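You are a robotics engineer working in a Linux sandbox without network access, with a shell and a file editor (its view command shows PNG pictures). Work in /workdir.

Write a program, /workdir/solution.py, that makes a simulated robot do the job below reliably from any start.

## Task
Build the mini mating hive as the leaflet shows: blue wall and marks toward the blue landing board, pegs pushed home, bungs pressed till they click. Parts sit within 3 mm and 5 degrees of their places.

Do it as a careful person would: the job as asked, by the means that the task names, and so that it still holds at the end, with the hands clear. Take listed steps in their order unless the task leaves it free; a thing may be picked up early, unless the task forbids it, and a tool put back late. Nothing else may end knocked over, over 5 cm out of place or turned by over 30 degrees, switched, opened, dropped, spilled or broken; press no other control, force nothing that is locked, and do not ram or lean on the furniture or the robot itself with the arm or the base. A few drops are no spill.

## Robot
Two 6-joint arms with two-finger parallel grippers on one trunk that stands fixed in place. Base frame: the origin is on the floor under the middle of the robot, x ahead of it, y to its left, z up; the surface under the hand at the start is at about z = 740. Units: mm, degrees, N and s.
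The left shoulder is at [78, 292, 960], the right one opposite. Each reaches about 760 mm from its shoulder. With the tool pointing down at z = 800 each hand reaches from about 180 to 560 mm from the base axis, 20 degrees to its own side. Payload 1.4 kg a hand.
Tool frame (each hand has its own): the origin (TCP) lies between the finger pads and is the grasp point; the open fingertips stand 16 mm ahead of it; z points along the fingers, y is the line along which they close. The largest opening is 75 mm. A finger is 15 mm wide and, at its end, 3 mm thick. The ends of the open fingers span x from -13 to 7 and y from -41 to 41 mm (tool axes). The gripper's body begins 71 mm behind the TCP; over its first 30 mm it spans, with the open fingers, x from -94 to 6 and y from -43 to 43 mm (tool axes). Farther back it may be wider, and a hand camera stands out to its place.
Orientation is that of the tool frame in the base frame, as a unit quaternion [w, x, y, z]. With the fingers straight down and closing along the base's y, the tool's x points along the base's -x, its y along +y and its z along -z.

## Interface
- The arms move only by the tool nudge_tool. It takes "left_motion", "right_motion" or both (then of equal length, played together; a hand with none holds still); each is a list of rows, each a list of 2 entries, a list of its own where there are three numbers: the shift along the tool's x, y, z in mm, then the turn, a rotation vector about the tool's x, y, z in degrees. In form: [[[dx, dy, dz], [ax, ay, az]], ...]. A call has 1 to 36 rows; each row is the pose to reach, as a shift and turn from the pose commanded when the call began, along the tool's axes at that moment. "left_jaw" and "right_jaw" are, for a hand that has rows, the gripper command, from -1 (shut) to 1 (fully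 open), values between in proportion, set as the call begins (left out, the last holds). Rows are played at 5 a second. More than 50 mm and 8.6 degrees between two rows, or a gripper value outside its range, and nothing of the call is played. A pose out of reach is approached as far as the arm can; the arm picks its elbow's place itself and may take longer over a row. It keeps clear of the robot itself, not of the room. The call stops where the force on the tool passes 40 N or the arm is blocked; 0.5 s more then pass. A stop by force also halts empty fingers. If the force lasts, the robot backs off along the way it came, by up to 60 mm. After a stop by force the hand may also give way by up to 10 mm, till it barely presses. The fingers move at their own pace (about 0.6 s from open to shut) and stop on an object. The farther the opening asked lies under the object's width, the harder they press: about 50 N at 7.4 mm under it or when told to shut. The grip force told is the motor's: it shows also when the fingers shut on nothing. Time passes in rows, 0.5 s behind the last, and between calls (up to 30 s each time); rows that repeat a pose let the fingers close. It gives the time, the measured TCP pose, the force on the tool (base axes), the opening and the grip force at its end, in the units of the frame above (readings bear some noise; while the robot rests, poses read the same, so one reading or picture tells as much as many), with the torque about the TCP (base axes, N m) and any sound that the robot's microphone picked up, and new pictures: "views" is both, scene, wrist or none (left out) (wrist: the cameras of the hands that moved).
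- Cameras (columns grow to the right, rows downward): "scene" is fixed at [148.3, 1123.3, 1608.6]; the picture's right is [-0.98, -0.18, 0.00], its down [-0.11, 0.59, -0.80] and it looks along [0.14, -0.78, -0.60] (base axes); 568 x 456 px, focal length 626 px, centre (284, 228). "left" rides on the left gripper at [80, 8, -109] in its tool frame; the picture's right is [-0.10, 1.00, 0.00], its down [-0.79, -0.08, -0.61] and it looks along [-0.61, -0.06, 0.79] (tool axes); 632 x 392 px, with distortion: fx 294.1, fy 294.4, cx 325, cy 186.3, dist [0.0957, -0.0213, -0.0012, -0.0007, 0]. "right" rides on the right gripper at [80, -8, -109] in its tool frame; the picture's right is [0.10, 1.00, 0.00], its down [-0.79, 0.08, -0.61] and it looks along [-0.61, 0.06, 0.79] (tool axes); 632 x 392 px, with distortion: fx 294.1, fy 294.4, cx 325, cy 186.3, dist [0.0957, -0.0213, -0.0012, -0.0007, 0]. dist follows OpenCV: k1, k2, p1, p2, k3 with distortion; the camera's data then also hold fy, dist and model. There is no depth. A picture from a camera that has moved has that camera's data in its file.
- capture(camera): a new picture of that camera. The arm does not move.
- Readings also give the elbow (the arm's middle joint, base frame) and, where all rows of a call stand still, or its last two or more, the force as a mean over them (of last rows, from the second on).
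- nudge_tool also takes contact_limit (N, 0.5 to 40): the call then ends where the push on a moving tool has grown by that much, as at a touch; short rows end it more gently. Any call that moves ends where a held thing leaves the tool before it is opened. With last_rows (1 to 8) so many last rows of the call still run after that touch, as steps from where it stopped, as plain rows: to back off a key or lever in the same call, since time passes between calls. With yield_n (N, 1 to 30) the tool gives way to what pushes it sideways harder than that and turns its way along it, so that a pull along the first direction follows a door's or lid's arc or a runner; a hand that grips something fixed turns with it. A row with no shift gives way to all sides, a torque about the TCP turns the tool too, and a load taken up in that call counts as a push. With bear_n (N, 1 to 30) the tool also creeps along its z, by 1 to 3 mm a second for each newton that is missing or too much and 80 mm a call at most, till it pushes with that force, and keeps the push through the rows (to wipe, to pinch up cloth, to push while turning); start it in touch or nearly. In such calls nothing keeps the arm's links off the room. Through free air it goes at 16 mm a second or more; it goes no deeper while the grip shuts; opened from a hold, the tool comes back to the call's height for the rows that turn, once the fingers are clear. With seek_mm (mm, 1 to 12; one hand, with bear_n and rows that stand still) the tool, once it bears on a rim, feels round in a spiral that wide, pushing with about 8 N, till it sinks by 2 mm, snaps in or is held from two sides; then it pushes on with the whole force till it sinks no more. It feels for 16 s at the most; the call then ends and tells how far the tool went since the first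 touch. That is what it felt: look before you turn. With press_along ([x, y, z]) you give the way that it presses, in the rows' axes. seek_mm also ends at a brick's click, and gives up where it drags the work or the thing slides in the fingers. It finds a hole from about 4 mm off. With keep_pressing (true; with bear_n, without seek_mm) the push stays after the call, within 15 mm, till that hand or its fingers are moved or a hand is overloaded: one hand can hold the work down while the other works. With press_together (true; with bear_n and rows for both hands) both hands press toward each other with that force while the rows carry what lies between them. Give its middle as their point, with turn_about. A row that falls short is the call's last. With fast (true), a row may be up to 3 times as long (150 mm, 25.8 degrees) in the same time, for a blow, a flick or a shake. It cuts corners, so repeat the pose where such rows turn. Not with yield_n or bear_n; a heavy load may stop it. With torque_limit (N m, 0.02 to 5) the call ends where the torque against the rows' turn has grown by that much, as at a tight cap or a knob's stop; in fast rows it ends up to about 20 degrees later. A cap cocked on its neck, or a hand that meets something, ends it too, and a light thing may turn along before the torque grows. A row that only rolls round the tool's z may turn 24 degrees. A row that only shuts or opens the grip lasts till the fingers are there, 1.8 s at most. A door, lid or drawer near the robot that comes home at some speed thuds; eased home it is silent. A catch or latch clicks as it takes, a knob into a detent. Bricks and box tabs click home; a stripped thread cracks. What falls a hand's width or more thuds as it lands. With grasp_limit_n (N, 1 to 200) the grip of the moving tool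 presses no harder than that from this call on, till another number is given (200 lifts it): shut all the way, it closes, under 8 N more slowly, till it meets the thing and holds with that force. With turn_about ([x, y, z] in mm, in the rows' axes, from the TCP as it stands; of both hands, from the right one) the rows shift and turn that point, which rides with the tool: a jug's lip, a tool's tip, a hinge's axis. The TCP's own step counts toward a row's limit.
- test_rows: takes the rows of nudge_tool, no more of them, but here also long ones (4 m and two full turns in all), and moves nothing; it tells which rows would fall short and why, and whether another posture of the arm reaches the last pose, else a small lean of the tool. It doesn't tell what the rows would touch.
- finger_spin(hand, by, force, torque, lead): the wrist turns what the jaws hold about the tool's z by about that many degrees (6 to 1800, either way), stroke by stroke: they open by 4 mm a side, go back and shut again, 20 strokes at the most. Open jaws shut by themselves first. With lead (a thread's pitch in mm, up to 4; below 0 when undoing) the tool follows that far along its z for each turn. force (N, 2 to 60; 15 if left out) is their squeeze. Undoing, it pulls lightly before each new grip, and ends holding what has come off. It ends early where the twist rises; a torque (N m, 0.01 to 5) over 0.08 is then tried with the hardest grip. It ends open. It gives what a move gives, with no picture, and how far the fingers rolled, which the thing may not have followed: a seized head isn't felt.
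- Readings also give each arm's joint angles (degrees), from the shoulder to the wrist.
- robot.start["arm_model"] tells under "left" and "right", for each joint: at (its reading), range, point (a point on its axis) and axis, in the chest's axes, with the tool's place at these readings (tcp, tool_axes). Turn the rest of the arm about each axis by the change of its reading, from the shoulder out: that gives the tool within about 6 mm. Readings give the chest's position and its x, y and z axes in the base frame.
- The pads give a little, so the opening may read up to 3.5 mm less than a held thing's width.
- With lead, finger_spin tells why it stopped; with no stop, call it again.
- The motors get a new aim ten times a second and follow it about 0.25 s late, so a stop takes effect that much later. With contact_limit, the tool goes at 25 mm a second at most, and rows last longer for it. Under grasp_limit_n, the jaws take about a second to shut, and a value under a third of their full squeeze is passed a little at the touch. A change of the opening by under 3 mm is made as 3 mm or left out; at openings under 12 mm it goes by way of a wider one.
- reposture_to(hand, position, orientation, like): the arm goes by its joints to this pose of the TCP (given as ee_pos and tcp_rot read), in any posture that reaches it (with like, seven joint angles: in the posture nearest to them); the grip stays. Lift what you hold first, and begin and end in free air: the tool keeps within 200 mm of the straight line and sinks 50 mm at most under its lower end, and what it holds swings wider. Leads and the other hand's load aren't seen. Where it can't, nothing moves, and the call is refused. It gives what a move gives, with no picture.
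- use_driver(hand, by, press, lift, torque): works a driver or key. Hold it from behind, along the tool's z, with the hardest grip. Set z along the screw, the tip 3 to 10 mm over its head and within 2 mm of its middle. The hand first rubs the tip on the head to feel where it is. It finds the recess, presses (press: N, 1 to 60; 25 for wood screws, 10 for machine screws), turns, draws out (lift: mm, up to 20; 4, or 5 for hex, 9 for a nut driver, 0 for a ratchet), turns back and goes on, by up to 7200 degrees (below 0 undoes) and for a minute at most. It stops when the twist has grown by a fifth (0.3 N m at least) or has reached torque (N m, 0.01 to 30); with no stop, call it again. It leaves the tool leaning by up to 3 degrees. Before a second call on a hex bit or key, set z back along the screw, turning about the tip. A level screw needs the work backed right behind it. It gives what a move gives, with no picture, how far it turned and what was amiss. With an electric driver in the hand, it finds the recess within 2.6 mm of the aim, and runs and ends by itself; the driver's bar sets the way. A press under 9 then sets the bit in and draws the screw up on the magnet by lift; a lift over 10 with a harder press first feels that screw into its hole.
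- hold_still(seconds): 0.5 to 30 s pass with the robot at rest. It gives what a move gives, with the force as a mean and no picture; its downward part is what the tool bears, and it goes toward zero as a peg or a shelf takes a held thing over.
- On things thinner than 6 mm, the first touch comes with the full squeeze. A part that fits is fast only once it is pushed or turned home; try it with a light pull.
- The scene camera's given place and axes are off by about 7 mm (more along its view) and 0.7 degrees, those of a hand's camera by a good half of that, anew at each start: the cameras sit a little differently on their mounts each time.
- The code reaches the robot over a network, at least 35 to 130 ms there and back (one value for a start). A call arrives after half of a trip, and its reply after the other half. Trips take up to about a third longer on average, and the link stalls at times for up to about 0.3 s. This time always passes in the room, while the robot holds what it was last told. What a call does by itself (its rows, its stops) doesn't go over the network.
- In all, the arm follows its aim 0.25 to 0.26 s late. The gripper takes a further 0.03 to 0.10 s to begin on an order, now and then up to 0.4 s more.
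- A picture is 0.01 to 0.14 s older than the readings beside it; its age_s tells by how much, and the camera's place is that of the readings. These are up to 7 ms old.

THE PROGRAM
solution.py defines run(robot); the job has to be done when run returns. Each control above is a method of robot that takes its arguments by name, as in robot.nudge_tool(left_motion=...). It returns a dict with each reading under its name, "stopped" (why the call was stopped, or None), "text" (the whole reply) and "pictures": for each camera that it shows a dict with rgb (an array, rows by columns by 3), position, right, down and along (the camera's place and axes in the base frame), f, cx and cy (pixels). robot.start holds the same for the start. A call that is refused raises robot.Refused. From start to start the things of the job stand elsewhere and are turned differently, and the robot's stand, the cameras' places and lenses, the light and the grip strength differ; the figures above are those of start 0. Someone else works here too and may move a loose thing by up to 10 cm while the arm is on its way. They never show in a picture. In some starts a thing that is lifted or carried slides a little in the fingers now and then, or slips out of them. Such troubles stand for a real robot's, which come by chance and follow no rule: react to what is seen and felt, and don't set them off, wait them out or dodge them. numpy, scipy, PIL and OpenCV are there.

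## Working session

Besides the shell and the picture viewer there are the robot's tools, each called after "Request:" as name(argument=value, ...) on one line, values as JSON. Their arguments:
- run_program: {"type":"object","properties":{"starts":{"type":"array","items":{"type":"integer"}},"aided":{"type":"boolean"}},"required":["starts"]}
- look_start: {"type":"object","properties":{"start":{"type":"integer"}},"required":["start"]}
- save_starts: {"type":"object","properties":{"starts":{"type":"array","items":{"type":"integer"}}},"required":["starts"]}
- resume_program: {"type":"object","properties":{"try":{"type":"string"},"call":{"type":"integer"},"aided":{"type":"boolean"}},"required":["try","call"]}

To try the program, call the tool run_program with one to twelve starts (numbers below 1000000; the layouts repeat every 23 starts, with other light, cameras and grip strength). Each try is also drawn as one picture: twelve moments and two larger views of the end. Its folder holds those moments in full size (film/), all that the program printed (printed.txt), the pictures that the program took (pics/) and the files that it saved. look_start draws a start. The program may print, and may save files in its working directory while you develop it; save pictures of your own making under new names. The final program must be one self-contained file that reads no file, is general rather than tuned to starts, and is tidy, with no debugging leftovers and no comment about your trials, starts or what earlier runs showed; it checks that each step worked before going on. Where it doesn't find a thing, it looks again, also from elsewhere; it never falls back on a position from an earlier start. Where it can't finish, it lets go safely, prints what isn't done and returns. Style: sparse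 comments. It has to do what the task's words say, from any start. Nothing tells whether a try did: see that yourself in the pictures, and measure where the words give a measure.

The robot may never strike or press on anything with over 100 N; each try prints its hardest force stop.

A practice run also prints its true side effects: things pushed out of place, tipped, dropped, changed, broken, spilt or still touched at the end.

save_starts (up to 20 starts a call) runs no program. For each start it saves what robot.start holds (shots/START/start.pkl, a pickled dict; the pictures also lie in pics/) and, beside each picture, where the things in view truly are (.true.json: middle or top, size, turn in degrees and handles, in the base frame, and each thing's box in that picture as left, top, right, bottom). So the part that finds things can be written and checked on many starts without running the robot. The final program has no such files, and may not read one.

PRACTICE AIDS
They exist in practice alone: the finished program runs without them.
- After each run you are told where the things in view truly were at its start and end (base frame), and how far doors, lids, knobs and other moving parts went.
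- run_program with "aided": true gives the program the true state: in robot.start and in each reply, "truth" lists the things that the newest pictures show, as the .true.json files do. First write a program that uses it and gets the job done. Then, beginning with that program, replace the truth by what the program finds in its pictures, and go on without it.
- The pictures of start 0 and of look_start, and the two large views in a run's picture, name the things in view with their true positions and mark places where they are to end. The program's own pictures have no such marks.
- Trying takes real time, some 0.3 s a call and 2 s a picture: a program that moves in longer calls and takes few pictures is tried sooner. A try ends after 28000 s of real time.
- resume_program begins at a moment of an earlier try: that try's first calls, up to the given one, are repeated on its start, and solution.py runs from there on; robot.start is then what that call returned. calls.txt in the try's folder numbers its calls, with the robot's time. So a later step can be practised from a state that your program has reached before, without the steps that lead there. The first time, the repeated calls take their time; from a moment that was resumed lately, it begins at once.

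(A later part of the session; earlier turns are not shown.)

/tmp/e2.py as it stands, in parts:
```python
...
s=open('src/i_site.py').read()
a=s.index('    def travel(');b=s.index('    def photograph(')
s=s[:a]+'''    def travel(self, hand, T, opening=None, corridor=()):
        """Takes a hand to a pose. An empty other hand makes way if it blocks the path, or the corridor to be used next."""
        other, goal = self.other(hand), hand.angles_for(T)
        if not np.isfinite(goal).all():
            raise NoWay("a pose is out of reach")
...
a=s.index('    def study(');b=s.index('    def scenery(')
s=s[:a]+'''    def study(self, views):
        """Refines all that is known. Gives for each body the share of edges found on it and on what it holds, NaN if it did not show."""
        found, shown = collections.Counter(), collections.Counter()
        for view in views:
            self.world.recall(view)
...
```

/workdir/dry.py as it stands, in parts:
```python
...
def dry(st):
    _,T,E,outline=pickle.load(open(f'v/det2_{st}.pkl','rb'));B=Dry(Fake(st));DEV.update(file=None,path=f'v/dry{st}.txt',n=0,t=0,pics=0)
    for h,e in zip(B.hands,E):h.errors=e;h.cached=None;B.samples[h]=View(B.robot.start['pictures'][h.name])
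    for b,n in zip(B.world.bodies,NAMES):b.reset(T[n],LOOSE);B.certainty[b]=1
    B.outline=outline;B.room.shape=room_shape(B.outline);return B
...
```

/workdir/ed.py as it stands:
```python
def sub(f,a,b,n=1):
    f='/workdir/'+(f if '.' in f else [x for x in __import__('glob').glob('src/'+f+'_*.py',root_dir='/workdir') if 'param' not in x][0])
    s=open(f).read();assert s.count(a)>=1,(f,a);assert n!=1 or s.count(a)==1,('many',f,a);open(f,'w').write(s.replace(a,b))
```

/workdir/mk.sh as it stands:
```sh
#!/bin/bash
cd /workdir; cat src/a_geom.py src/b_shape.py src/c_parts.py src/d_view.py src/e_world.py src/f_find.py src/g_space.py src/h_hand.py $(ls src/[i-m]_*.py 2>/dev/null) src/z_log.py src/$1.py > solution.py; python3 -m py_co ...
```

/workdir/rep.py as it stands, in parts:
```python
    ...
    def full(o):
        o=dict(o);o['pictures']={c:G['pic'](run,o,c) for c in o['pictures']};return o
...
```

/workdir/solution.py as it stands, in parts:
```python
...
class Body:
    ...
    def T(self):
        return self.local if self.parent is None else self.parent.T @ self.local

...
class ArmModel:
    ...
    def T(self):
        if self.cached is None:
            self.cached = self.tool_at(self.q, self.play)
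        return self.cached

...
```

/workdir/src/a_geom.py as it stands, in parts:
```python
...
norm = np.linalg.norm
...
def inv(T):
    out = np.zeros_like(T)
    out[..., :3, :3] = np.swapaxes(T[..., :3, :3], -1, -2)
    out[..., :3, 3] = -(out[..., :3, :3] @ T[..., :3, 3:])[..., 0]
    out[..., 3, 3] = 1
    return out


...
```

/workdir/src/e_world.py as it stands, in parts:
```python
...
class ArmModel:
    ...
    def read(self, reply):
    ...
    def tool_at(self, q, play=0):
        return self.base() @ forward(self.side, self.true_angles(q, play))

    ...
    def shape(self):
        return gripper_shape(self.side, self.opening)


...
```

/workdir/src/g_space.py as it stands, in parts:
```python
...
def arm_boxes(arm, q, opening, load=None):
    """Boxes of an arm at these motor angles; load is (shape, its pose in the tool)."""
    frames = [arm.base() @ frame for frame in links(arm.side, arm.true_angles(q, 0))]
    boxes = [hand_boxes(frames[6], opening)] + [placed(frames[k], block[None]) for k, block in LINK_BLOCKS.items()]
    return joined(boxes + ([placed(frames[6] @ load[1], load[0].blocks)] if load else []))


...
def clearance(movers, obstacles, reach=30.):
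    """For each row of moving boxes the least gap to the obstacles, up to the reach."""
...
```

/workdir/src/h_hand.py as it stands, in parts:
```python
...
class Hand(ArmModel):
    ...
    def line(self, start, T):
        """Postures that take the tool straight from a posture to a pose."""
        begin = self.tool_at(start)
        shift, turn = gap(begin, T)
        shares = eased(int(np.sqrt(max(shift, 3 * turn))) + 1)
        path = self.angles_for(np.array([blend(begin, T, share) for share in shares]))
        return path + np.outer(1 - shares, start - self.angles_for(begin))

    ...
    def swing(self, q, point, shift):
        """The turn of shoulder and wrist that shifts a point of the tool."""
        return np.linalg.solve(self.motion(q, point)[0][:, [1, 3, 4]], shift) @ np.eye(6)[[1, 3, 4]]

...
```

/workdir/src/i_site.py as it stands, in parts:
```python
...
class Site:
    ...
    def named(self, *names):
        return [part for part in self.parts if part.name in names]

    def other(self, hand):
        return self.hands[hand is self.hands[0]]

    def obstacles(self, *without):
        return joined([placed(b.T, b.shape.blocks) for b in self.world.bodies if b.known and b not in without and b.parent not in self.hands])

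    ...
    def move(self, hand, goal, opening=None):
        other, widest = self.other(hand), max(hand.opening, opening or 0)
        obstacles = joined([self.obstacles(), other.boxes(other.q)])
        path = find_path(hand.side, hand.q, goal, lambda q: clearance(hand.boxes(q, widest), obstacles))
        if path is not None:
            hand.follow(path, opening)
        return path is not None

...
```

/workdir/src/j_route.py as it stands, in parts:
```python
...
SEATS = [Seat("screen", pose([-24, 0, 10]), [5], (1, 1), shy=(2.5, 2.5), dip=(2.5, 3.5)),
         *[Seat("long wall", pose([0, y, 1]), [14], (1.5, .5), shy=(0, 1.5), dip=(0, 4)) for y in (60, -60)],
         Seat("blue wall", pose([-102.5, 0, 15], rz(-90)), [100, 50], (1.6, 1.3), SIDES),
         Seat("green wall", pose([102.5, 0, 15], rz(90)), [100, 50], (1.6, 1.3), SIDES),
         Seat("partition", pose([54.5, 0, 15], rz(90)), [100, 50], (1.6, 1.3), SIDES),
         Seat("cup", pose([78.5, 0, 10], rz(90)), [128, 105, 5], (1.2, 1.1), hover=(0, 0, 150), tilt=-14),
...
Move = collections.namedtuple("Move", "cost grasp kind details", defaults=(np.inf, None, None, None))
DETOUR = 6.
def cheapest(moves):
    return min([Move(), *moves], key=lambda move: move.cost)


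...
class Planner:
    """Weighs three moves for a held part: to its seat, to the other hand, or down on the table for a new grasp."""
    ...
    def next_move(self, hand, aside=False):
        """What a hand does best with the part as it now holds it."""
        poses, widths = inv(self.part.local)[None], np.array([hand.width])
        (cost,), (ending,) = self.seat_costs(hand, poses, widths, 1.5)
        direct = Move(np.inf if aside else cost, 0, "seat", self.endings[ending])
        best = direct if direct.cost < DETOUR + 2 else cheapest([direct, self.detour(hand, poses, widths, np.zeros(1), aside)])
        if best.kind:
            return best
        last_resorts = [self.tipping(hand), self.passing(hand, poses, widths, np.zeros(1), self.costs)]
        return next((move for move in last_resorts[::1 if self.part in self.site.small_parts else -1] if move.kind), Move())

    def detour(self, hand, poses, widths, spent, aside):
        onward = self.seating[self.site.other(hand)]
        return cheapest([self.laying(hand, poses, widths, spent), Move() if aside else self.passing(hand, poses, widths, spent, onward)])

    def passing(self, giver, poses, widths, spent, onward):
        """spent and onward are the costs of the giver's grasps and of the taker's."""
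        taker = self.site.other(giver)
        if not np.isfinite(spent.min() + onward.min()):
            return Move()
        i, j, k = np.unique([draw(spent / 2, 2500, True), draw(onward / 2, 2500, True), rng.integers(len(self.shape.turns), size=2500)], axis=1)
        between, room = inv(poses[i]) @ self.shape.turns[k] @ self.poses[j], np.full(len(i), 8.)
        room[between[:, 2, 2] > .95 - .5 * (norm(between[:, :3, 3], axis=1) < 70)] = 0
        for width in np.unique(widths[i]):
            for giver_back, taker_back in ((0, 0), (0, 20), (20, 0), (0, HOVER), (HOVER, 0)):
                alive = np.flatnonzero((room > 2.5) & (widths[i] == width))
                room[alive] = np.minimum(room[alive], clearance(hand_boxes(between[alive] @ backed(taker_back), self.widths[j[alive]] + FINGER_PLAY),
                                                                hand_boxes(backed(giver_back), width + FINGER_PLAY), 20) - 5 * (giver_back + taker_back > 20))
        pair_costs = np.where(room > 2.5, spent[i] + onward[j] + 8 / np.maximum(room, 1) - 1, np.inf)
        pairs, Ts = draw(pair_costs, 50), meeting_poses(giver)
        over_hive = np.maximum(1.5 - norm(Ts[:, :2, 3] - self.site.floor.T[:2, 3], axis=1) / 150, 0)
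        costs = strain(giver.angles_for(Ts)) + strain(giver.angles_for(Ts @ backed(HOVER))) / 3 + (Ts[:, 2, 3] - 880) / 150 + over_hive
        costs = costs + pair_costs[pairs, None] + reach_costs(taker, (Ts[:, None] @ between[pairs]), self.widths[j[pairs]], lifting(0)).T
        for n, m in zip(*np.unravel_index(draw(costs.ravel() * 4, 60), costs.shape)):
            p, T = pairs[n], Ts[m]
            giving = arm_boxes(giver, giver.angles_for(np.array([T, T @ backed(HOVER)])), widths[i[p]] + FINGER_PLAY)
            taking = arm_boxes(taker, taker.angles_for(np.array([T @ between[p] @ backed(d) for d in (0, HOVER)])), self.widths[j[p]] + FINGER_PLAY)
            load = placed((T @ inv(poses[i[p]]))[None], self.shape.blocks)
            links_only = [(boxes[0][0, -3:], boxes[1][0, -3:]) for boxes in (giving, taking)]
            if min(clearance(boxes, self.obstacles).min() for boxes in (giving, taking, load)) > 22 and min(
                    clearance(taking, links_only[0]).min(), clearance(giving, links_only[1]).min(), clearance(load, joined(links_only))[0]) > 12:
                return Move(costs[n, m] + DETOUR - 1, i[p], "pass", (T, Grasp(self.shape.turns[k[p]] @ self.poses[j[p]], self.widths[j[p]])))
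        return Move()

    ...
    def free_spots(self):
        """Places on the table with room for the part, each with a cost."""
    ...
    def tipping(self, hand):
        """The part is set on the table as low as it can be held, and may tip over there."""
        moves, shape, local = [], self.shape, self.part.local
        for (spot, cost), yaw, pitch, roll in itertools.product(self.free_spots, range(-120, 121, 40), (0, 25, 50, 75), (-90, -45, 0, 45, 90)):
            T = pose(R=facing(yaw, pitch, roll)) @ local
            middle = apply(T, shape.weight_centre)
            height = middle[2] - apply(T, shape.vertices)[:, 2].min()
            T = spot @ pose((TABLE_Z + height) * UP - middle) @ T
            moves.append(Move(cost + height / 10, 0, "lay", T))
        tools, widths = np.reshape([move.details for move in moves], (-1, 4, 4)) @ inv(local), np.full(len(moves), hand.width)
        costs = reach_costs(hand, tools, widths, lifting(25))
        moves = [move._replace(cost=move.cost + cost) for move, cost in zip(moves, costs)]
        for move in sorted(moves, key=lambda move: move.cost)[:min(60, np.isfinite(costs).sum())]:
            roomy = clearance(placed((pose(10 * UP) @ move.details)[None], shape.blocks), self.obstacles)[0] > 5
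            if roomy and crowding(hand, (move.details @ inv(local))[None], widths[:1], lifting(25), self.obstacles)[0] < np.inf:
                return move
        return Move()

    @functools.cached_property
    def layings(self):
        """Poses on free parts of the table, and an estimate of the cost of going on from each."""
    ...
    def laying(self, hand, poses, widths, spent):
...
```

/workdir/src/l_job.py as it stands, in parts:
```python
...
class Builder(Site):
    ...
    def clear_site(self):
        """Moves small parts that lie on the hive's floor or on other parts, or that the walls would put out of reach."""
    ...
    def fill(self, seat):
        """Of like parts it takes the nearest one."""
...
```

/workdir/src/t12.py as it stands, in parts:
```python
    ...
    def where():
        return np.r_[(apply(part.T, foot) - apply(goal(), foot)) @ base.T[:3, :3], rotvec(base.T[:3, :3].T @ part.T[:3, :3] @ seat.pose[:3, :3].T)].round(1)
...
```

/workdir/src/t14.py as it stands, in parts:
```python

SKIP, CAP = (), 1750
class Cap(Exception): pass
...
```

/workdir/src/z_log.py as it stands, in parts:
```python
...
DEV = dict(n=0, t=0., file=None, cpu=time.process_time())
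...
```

```bash
cd /workdir; cat > q2.py <<'EOF'
exec(open('dry.py').read().split("if __name__")[0])
lift0=Builder.lift
def lift(s,hand,swing=np.zeros(3)):
    q0=hand.link;p=hand.load;lift0(s,hand,swing);q1=hand.link
    if norm(swing)>3:
        qs=hand.line(q0,hand.tool_at(q1));ob=s.obstacles(p)
        print(p.name,'swing',swing.round(),'moved',(hand.tool_at(q1)-hand.tool_at(q0))[:3,3].round(),'q3',qs[:,2].min().round(),'hand clear',clearance(arm_boxes(hand,qs,hand.opening),ob).min().round(1))
Builder.lift=lift
for st in (7,15,12):
    B=dry(st);print(st)
    B.clear_site()
    for seat in SEATS[:12]:B.fill(seat)
EOF
(python3 q2.py > v/o1.txt 2>&1 & (python3 dry.py 2 16; cat det2.py | head -30) > v/o2.txt 2>&1; wait); cat v/o1.txt v/o2.txt
```

```text
7
long wall swing [-16.  -5.  -0.] moved [-16.  -5. 110.] q3 40.0 hand clear 16.2
long wall swing [-31.  -9.  -4.] moved [-31.  -8.  41.] q3 55.0 hand clear 30.0
green wall swing [-6. -1.  0.] moved [-7. -1. 45.] q3 71.0 hand clear 12.4
partition swing [-8. -2.  0.] moved [-9. -3. 45.] q3 61.0 hand clear 30.0
frame swing [-8.  1.  1.] moved [-8.  2. 41.] q3 61.0 hand clear 30.0
15
long wall swing [-31. -12.  -2.] moved [-30. -13. 104.] q3 56.0 hand clear 14.4
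long wall swing [-42.  -9.  -9.] moved [-44.  -9.  36.] q3 47.0 hand clear 25.3
green wall swing [-11.  -3.   0.] moved [-10.  -2.  46.] q3 51.0 hand clear 17.2
partition swing [-21.  -4.  -1.] moved [-21.  -4.  44.] q3 57.0 hand clear 30.0
frame swing [-12.  -1.   0.] moved [-12.  -2.  36.] q3 45.0 hand clear 10.1
frame swing [-7. -0.  0.] moved [-7. -1. 40.] q3 72.0 hand clear 12.5
frame swing [-11.  -0.   1.] moved [-10.  -0.  37.] q3 42.0 hand clear 11.8
frame swing [-18.   1.   1.] moved [-18.   1.  41.] q3 56.0 hand clear 30.0
12
long wall swing [-13.  -1.  -1.] moved [-12.   0.  45.] q3 45.0 hand clear 15.7
long wall swing [-22.  -2.  -2.] moved [-24.  -3.  43.] q3 47.0 hand clear 30.0
green wall swing [-11.  -1.   1.] moved [-11.  -1.  46.] q3 68.0 hand clear 16.7
ladder swing [-44.  -3.  -1.] moved [-44.  -3.  18.] q3 41.0 hand clear -3.6
frame swing [-6. -1.  1.] moved [-6. -0. 35.] q3 61.0 hand clear 12.3
frame swing [-18.  -2.   0.] moved [-18.  -2.  40.] q3 56.0 hand clear 30.0
2 cpu55 t1254 pics302 ASIDE peg:R26/-8,0>lay ASIDE bun:L11>lay ASIDE whi:L36>lay scr:L1 lon:L6/8,0 lon:L5/-8,0 blu:L1 gre:L9>pass par:L1 cup:R3 lad:R2 fra:L3 fra:R5 fra:R3 fra:R2 yel:L3 T(white slide cannot be graspe)x11 **FAIL cov:L2 lid:L1 peg:L3 peg:R3 bun:L8 bun:L4
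16 cpu35 t1040 pics271 ASIDE peg:L10>lay ASIDE bun:R10>lay ASIDE whi:R13>lay scr:L1 lon:L6/14,0 lon:L6/-14,0 blu:L1 gre:L6/-8,0 par:L1 cup:R3 lad:R9/14,0 fra:R9>pass fra:R5 fra:R3 fra:R5 yel:R11>pass whi:R2 cov:L2 lid:L1 peg:L5 peg:R2 bun:L1 bun:L3
# det2.py layouts : production survey code on the saved survey pictures; writes v/det2_N.pkl
exec(open('dry.py').read().split("def nudge")[0])
def surveyed(st,stock=True):
    run=f'0{11+(st>11)}_start{st}';L=log2(run);f=Fake(st);f.start=L[0];B=Builder(f);V=[];DEV.update(file=None,path=f'v/det2_{st}.txt',n=0,t=0)
    for o in L[:-1]:
        for a in B.hands:
            r=o['kw'].get(a.name+'_motion')
            if r:a.command=inverse(a.side,forward(a.side,a.command)@twist(np.r_[r[-1][0],r[-1][1]]))
            a.read(o)
        for a in B.hands:
            if a.name in o['pictures']:
                v=View(pic(run,o,a.name),a,[h.posture for h in B.hands])
                if o['n']==0:B.samples[a]=v;B.world.find_fingers(a,v)
                else:V.append(v)
    assert all(any(B.calibrate(v) for v in B.floor_views(V) if v.arm is h) for h in B.hands)
    if stock:assert B.find_racks(V);B.take_stock(V)
    return B,V
if __name__=='__main__':
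    for st in map(int,sys.argv[1:]):
        t=time.time();B,V=surveyed(st);old=pickle.load(open(f'v/det{st}.pkl','rb'))[1];out=[]
        for b,n in zip(B.world.bodies,NAMES):
            twins=[m for m in NAMES if m.rstrip('0123')==n.rstrip('0123')]
            d=min(difference(b.shape,old[m],b.T) for m in twins) if b.known else (999,0)
            if n not in('room','leaflet') and (d[0]>4 or d[1]>6 or B.certainty[b]<.7):out.append(f'{n}:{B.certainty[b]*100:.0f}'+(f'({d[0]:.0f}/{d[1]:.0f})' if d[0]>4 or d[1]>6 else ''))
        pickle.dump(([v.arm.name for v in V],{n:b.T for b,n in zip(B.world.bodies,NAMES)},[h.errors for h in B.hands],B.outline),open(f'v/det2_{st}.pkl','wb'))
        print(st,round(time.time()-t),*out,flush=True)
```

```bash
cd /workdir; python3 - <<'EOF'
from ed import sub
sub('l','''        self.lift(hand, np.r_[(before - after)[heights < heights.min() + 3, :2].mean(0), before[:, 2].min() - after[:, 2].min()])
''','''        drift = (before - after)[heights < heights.min() + 3, :2].mean(0) * bool(rack or part in self.small_parts)
        self.lift(hand, np.r_[drift, before[:, 2].min() - after[:, 2].min()])
''')
sub('l','so that its foot rises straight.','so that its foot rises straight out of its rack.')
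EOF
cat > q1.py <<'EOF'
exec(open('dry.py').read().split("if __name__")[0])
B=dry(2);DEV['file']=sys.stdout;say0=say
def say(*a):
    if any(k in str(a[0]) for k in('pick','move','aside')):say0(*a)
cf=Planner.cost_from
def cf2(s,T):
    c=cf(s,T);print('   from',T[:3,3].round(),T[2,:3].round(1),round(c,1));return c
Planner.cost_from=cf2
fs=Planner.free_spots.func
B.clear_site()
p=B.named('white slide')[0];seat=[s for s in SEATS if s.name==p.name][0]
P=Planner(B,p,seat,B.unfilled);print([(s[:2,3],round(c,1)) for s,c in P.free_spots]);print([(r[2,:3].round(2),round(t)) for r,t in p.shape.rests]);print(p.T.round(2))
EOF
python3 q1.py | tail -45
```

```text
   from [651. 109. 741.] [0.  1.  0.2] 27.0
   from [651.  51. 741.] [0.  1.  0.2] 27.0
   from [659.  80. 741.] [0.  1.  0.2] 27.0
   from [656. 297. 741.] [0.  1.  0.2] 27.0
   from [629.  29. 741.] [0.  1.  0.2] 27.0
   from [640. 323. 741.] [0.  1.  0.2] 27.0
   from [651. 109. 741.] [0.  1.  0.2] 27.0
   from [651.  51. 741.] [0.  1.  0.2] 27.0
   from [659.  80. 741.] [0.  1.  0.2] 27.0
   from [656. 297. 741.] [0.  1.  0.2] 27.0
   from [629.  29. 741.] [0.  1.  0.2] 27.0
   from [640. 323. 741.] [0.  1.  0.2] 27.0
   from [651. 109. 741.] [0.  1.  0.2] 27.0
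   from [651.  51. 741.] [0.  1.  0.2] 27.0
   from [659.  80. 741.] [0.  1.  0.2] 27.0
   from [656. 297. 741.] [0.  1.  0.2] 27.0
   from [629.  29. 741.] [0.  1.  0.2] 27.0
   from [640. 323. 741.] [0.  1.  0.2] 27.0
   from [656. 297. 741.] [0.  1.  0.2] 27.0
   from [659.  80. 741.] [0.  1.  0.2] 27.0
   from [651.  51. 741.] [0.  1.  0.2] 27.0
   from [629.  29. 741.] [0.  1.  0.2] 27.0
   from [640. 323. 741.] [0.  1.  0.2] 27.0
   from [651. 109. 741.] [0.  1.  0.2] 27.0
   from [651.  51. 741.] [0.  1.  0.2] 27.0
   from [659.  80. 741.] [0.  1.  0.2] 27.0
   from [629.  29. 741.] [0.  1.  0.2] 27.0
   from [656. 297. 741.] [0.  1.  0.2] 27.0
   from [640. 323. 741.] [0.  1.  0.2] 27.0
   from [651. 109. 741.] [0.  1.  0.2] 27.0
   from [656. 297. 741.] [0.  1.  0.2] 27.0
   from [640. 323. 741.] [0.  1.  0.2] 27.0
  22    56  pick white slide left lay 36.1 lean 0,0 w 40.0 [   0.    7.   83.  101. -101.   42.]
   from [659.  80. 741.] [0.  1.  0.2] 27.0
   from [651.  51. 741.] [0.  1.  0.2] 27.0
   from [656. 297. 741.] [0.  1.  0.2] 27.0
   from [629.  29. 741.] [0.  1.  0.2] 27.0
   from [640. 323. 741.] [0.  1.  0.2] 27.0
  27    69  move white slide left lay 34.3
[(array([ 580., -380.]), np.float64(0.0)), (array([ 460., -400.]), np.float64(0.3)), (array([ 560., -280.]), np.float64(0.7)), (array([ 260., -380.]), np.float64(0.7)), (array([600.,  80.]), np.float64(0.9)), (array([ 420., -220.]), np.float64(1.0)), (array([600., 280.]), np.float64(1.0))]
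[(array([-0., -1.,  0.]), 77), (array([0.  , 0.97, 0.23]), 38), (array([0.79, 0.61, 0.  ]), 14), (array([-0.79,  0.61,  0.  ]), 14), (array([ 0.  ,  0.02, -1.  ]), 8)]
[[ -0.5    0.2   -0.84 650.87]
 [ -0.87  -0.11   0.49  50.69]
 [  0.     0.97   0.23 741.46]
 [  0.     0.     0.     1.  ]]
```

```bash
cd /workdir; python3 - <<'EOF'
from ed import sub
sub('j','''        if best.kind:
            return best
        last_resorts = [self.tipping(hand), self.passing(hand, poses, widths, np.zeros(1), self.costs)]
        return next((move for move in last_resorts[::1 if self.part in self.site.small_parts else -1] if move.kind), Move())

    def detour(self, hand, poses, widths, spent, aside):
        onward = self.seating[self.site.other(hand)]
        return cheapest([self.laying(hand, poses, widths, spent), Move() if aside else self.passing(hand, poses, widths, spent, onward)])
''','''        return best if best.cost < (4.4 if self.shape.radius < 30 else 5.5) * DETOUR else self.tipping(hand) or best

    def detour(self, hand, poses, widths, spent, aside):
        """Failing a promising move, the other hand takes the part anyhow."""
        onward, anyhow = self.seating[self.site.other(hand)], self.costs + 3.3 * DETOUR + len(self.site.tried[self.part])
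        best = cheapest([self.laying(hand, poses, widths, spent), Move() if aside else self.passing(hand, poses, widths, spent, onward)])
        return best if best.cost < spent.min() + 4.5 * DETOUR else cheapest([best, self.passing(hand, poses, widths, spent, anyhow)])
''')
sub('j','''                return move
        return Move()

    @functools.cached_property
    def layings''','''                return move
        return None

    @functools.cached_property
    def layings''')
EOF
(python3 dry.py 2 1 8 17 22 14 > v/o1.txt 2>&1 & (python3 det2.py 19; grep search v/det2_19.txt | cut -c1-110;python3 dry.py 3 9 12) > v/o2.txt 2>&1; wait); cat v/o1.txt v/o2.txt
```

```text
2 cpu51 t1073 pics269 ASIDE peg:R26/-8,0>lay ASIDE bun:L10>lay ASIDE whi:L28>pass>lay scr:L1 lon:L6/8,0 lon:L5/-8,0 blu:L1 gre:L9>pass T(ree way for the left arm)>pass par:L1 cup:R3 lad:R2 fra:L3 fra:R5 fra:R3 fra:R2 yel:L3 whi:R10>pass cov:L2 lid:L1 peg:L3 peg:R2 bun:L8 bun:L3
1 cpu37 t1036 pics260 ASIDE bun:L28>lay scr:L1 lon:L1 lon:L2 blu:L1 gre:L1 par:L1 cup:R8>pass lad:R3 fra:L7/-8,0 fra:L8/-14,0 fra:R4 fra:R2 yel:L3 whi:R4 cov:L2 lid:L0 peg:L8/14,0 peg:R9>lay peg:L2 bun:R9>passx2
8 cpu43 t1039 pics256 ASIDE bun:L28>lay ASIDE bun:L18/-20,0>lay scr:L1 lon:L13/-8,0>pass lon:L6/14,0 blu:L1 gre:L2 par:L2 cup:R9>pass lad:R2 fra:R6 fra:R4>pass fra:R3 fra:R2 yel:L4 whi:R2 cov:L2 lid:L1 peg:L4 peg:R2 bun:L2 bun:L5
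17 cpu71 t1333 pics320 ASIDE bun:R28>lay ASIDE bun:L9>lay ASIDE whi:R32/20,0>lay scr:L1 lon:R11>pass lon:L9/-14,0 blu:L1 gre:L9>pass par:L2 cup:R10/20,0 lad:R2 fra:R3 fra:R2x2 fra:R5/8,0 yel:L2 whi:R23>layx2 whi:R25>lay whi:R27>layx2 whi:R25>layx2 whi:R26>layx2 whi:R25>lay whi:R32/-32,0>lay whi:R22>lay **FAIL cov:L2 lid:L1 peg:R9>pass peg:R2 bun:R3 bun:L3
22 cpu37 t1022 pics268 ASIDE bun:L17/-26,0>lay ASIDE bun:L9>lay scr:L4/8,0 lon:L1x2 blu:L1 gre:L1 par:L1 cup:R2 lad:R6/8,0 fra:R2x2 fra:R1x2 yel:R29>pass>pass whi:R3 cov:L2 lid:L0 peg:L7/14,0 peg:L9>pass bun:L1 bun:L2
14 cpu31 t1060 pics271 ASIDE bun:L9>lay ASIDE whi:L32/-8,0>pass>lay scr:L1 lon:L1x2 blu:L1 gre:L1 par:L1 cup:R2 lad:R8/14,0 fra:L2x2 fra:R2x2 yel:L3 whi:R8>pass cov:L2 lid:L1 peg:L10 peg:L9>lay peg:L2 bun:L2x2
19 62 wall_rack:80(4/0) frame_rack:81(2/180) blue:100(4/0) green:100(4/0) orange:100(4/0) long0:100(4/0) long1:100(4/0) lid:88(5/0) ladder:69
   0     0   search wall rack 0.8 False [391. 533. 740.] [ -0.  -0. -99.]
   0     0   search frame rack 0.81 False [516. -55. 740.] [ 0.  0. 90.]
   0     0   search lid 0.88 False [243. 512. 740.] [  0.   0. -89.]
   0     0   search cover 0.91 False [ 265. -144.  740.] [  -0.   -0. -102.]
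   0     0   search cup 0.75 False [ 680. -149.  740.] [  0.   0. -12.]
   0     0   search ladder 0.69 False [ 542. -215.  740.] [  -0.   -0. -106.]
   0     0   search screen 0.94 False [205. 299. 740.] [  -0.   -0. -102.]
   0     0   search small rack 0.75 False [228. 170. 740.] [  0.   0. -90.]
   0     0   search yellow slide 0.87 False [492. 338. 742.] [76. 13. 19.]
   0     0   search white slide 0.82 False [254. 171. 750.] [  1.  -1. -90.]
   0     0   search bung 0.84 False [388. 235. 751.] [-1. -3. 50.]
   0     0   search bung 0.81 False [392. 100. 762.] [-1. -2. 74.]
   0     0   search peg 0.88 False [513. 215. 739.] [ -1.   0. 134.]
   0     0   search peg 0.79 False [202.  38. 750.] [  1.   1. -60.]
3 cpu36 t1031 pics268 ASIDE bun:R23>lay ASIDE whi:L13>lay ASIDE yel:R12>lay scr:L1 lon:L1x2 blu:L1 gre:L1 par:L1 cup:R11 lad:R2 fra:R3 fra:R2x2 fra:R1 yel:R5 whi:L5 cov:L2 lid:L0 peg:L9/20,0 peg:R9>lay peg:L2 bun:L2 bun:R10>pass
9 cpu42 t1138 pics273 ASIDE peg:L9>lay ASIDE bun:L8>lay ASIDE bun:R23>lay ASIDE whi:L13>lay ASIDE yel:R12>lay scr:L1 lon:L1x2 blu:L1 gre:L1 par:L1 cup:R2 lad:R2 fra:R2x2 fra:R1x2 yel:R5 whi:L5 cov:R2 lid:L1 peg:L2x2 bun:L2 bun:R10>lay bun:R11>lay bun:L12>pass
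12 cpu45 t1101 pics274 ASIDE whi:L14>lay ASIDE yel:L24>pass>lay scr:L1 lon:L14/-8,0>pass lon:L6/-14,0 blu:L1 gre:L5/-8,0 par:L2 cup:R3 lad:R12/32,0 fra:R9>pass fra:R6 fra:R6/8,0 fra:R7/14,0 yel:R7>pass whi:L6 cov:L2 lid:L1 peg:R12>pass peg:R7 bun:L2 bun:R2
```

```bash
cd /workdir; grep -E "(pick|move) bung" v/dry9.txt | cut -c1-120 | tail -9; python3 - <<'EOF'
from ed import sub
sub('j','''        """Failing a promising move, the other hand takes the part anyhow."""
        onward, anyhow = self.seating[self.site.other(hand)], self.costs + 3.3 * DETOUR + len(self.site.tried[self.part])
        best = cheapest([self.laying(hand, poses, widths, spent), Move() if aside else self.passing(hand, poses, widths, spent, onward)])
        return best if best.cost < spent.min() + 4.5 * DETOUR else cheapest([best, self.passing(hand, poses, widths, spent, anyhow)])
''','''        """Failing a promising move, the other hand takes the part anyhow."""
        taker = self.site.other(hand)
        best = cheapest([self.laying(hand, poses, widths, spent), Move() if aside else self.passing(hand, poses, widths, spent, self.seating[taker])])
        anyhow = self.roundabout(taker) + aside * 1.5 * DETOUR
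        return best if best.cost < (spent.min() + anyhow.min() + DETOUR) else cheapest([best, self.passing(hand, poses, widths, spent, anyhow)])

    def roundabout(self, hand):
        """For each grasp a guess at what it costs to seat the part by way of the other hand."""
        taker = self.site.other(hand)
        needed = self.poses[np.argsort(self.seating[taker])[:12], :3, 3]
        in_the_way = np.exp(-(cdist(self.poses[:, :3, 3], needed) / 35) ** 2).mean(1)
        return self.costs + min(self.seating[taker].min(), DETOUR + 2) + 1.5 * DETOUR + 5 * in_the_way + len(self.site.tried[self.part]) / 2
''')
sub('j','self.costs + 2.3 * DETOUR','self.roundabout(hand) + 1')
sub('j','best.cost < (spent.min() + anyhow.min() + DETOUR) else','best.cost < spent.min() + anyhow.min() + DETOUR else')
sub('l','''        for hand in self.hands:
            hand.clicked = False
''','''        self.tried.clear()
        for hand in self.hands:
            hand.clicked = False
''')
EOF
(python3 dry.py 17 2 1 8 22 14 > v/o1.txt 2>&1 & python3 dry.py 9 12 3 4 21 19 > v/o2.txt 2>&1; wait); cat v/o1.txt v/o2.txt
```

```text
 358   989  pick bung left seat 2.1 lean 0,0 w 33.0 [  7.   5.  15. 157.  51. -42.]
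 364  1003  move bung left seat 0.9
 372  1025  pick bung right pass 9.6 lean 0,0 w 18.8 [ -3.   5. -17.  49. -25. 118.]
 377  1039  move bung right lay 22.4
 382  1049  pick bung right pass 11.4 lean 0,0 w 18.8 [  5.  -1. -22. -42.   7. 157.]
 387  1063  move bung right lay 22.2
 392  1073  pick bung left pass 11.7 lean 0,0 w 33.0 [  -3.   -1.   -7.  -42.   -7. -157.]
 398  1090  move bung left pass 9.3
 406  1112  move bung right seat 0.2
17 cpu48 t1119 pics275 ASIDE bun:L30>lay ASIDE bun:L9>lay ASIDE whi:R35/20,0>pass>lay scr:L1 lon:R11>pass lon:L9/-14,0 blu:L1 gre:L9>pass par:L2 cup:R10/20,0 lad:R2 fra:R3 fra:R2x2 fra:R5/8,0 yel:L2 whi:L9>pass cov:L2 lid:L1 peg:R9>pass peg:R2 bun:L3x2
2 cpu51 t1093 pics276 ASIDE peg:L28>lay ASIDE bun:R11>lay ASIDE whi:L30>pass>lay scr:L1 lon:L6/8,0 lon:L5/-8,0 blu:L1 gre:L9>pass par:L1 cup:R3 lad:R2 fra:L3 fra:R5 fra:R3 fra:R2 yel:L3 whi:R10>pass cov:L2 lid:L1 peg:L3 peg:L14/-14,0>lay peg:L2 bun:L8 bun:R2
1 cpu36 t1022 pics254 ASIDE bun:L29>lay scr:L1 lon:L1 lon:L2 blu:L1 gre:L1 par:L1 cup:R8>pass lad:R3 fra:L7/-8,0 fra:L8/-14,0 fra:R4 fra:R2 yel:L3 whi:R4 cov:L2 lid:L0 peg:L8/14,0 peg:R9>lay peg:R2 bun:R8>pass bun:R6
8 cpu43 t1052 pics258 ASIDE bun:L31>lay ASIDE bun:L18/-20,0>lay scr:L1 lon:L13/-8,0>pass lon:L6/14,0 blu:L1 gre:L2 par:L2 cup:R10>pass lad:R2 fra:R6 fra:R4 fra:R3 fra:R2 yel:L4 whi:R2 cov:L2 lid:L1 peg:L4 peg:R2 bun:L6 bun:L2
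22 cpu36 t1040 pics268 ASIDE bun:L17/-26,0>lay ASIDE bun:L9>lay scr:L4/8,0 lon:L1x2 blu:L1 gre:L1 par:L1 cup:R2 lad:R6/8,0 fra:R2x2 fra:R1x2 yel:R23>pass>pass whi:R3 cov:L2 lid:L0 peg:L7/14,0 peg:R8>pass bun:L1 bun:L2
14 cpu32 t1072 pics271 ASIDE bun:L9>lay ASIDE whi:L32/-8,0>pass>lay scr:L1 lon:L1x2 blu:L1 gre:L1 par:L1 cup:R2 lad:R8/14,0 fra:L2x2 fra:R2x2 yel:L3 whi:R7>pass cov:L2 lid:L1 peg:L10 peg:L9>lay peg:L2 bun:L2 bun:L1
9 cpu38 t1096 pics277 ASIDE peg:L9>lay ASIDE bun:L8>lay ASIDE bun:R22>lay ASIDE whi:L13>lay ASIDE yel:R12>lay scr:L1 lon:L1x2 blu:L1 gre:L1 par:L1 cup:R2 lad:R2 fra:R2x2 fra:R1x2 yel:R4 whi:L5 cov:R2 lid:L1 peg:L2x2 bun:L1 bun:R10>pass
12 cpu42 t1116 pics274 ASIDE whi:L14>lay ASIDE yel:R21>lay scr:L1 lon:L13/-8,0>pass lon:L6/-14,0 blu:L1 gre:L5/-8,0 par:L2 cup:R3 lad:R12/32,0 fra:R8>pass fra:R6 fra:R6/8,0 fra:R7/14,0 yel:R8>pass whi:L5>pass cov:L2 lid:L1 peg:R12>pass peg:R7 bun:L2 bun:R2
3 cpu40 t1073 pics271 ASIDE bun:R21>lay ASIDE whi:L13>lay ASIDE yel:R12>lay scr:L1 lon:L1x2 blu:L1 gre:L1 par:L1 cup:R11 lad:R2 fra:R3 fra:R2x2 fra:R1 yel:R4 whi:L5 cov:L2 lid:L0 peg:L9/20,0 peg:L9>lay peg:L2 bun:L2 bun:R11>pass
4 cpu30 t992 pics247 ASIDE bun:R22>lay scr:L1 lon:L6/8,0 lon:L4/-8,0 blu:L1 gre:L9>pass par:L1 cup:R2 lad:R2 fra:R3 fra:R2x3 yel:L2 whi:R2 cov:L2 lid:L1 peg:L3 peg:R2 bun:L2 bun:R12>pass
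21 cpu38 t1099 pics277 ASIDE bun:L10>lay ASIDE bun:R22>lay scr:L1 lon:L1x2 blu:L1 gre:L9>pass par:L1 cup:R8>pass lad:R2 fra:L2 fra:L3x2 fra:R7/8,0 yel:L3 whi:L4 cov:L2 lid:L0 peg:L7/-14,0 peg:L9>lay peg:L2 bun:R12>pass bun:L1
19 cpu37 t1129 pics277 ASIDE peg:L9>lay ASIDE bun:L10>lay ASIDE bun:L12>lay scr:L2 lon:L1 lon:L2 blu:L1 gre:L10>pass par:L1 cup:R10/20,0 lad:R3 fra:L2 fra:L1 fra:L2x2 yel:L18>pass>pass whi:R4 cov:L2 lid:L0 peg:L8/8,0 peg:L1 bun:L3 bun:L1
```

```bash
cd /workdir; python3 - <<'EOF'
from ed import sub
sub('j','''        between, room = inv(poses[i]) @ self.shape.turns[k] @ self.poses[j], np.full(len(i), 8.)
''','''        between, room, least = inv(poses[i]) @ self.shape.turns[k] @ self.poses[j], np.full(len(i), 8.), 2 if giver.load else 3
''')
sub('j','(room > 2.5) & (widths','(room > least) & (widths')
sub('j','np.where(room > 2.5, spent','np.where(room > least, spent')
sub('src/t14.py','(), 1750','(), 2000')
EOF
python3 dry.py 21; ./mk.sh t14
```

```text
21 cpu39 t1097 pics269 ASIDE bun:L10>lay ASIDE bun:R22>lay scr:L1 lon:L1x2 blu:L1 gre:L9>pass T(ree way for the left arm)>pass par:L1 cup:R8>pass lad:R2 fra:L2 fra:L3x2 fra:R7/8,0 yel:L3 whi:L4 cov:L2 lid:L0 peg:L7/-14,0 peg:L9>lay peg:L2 bun:R11>pass bun:L1
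```

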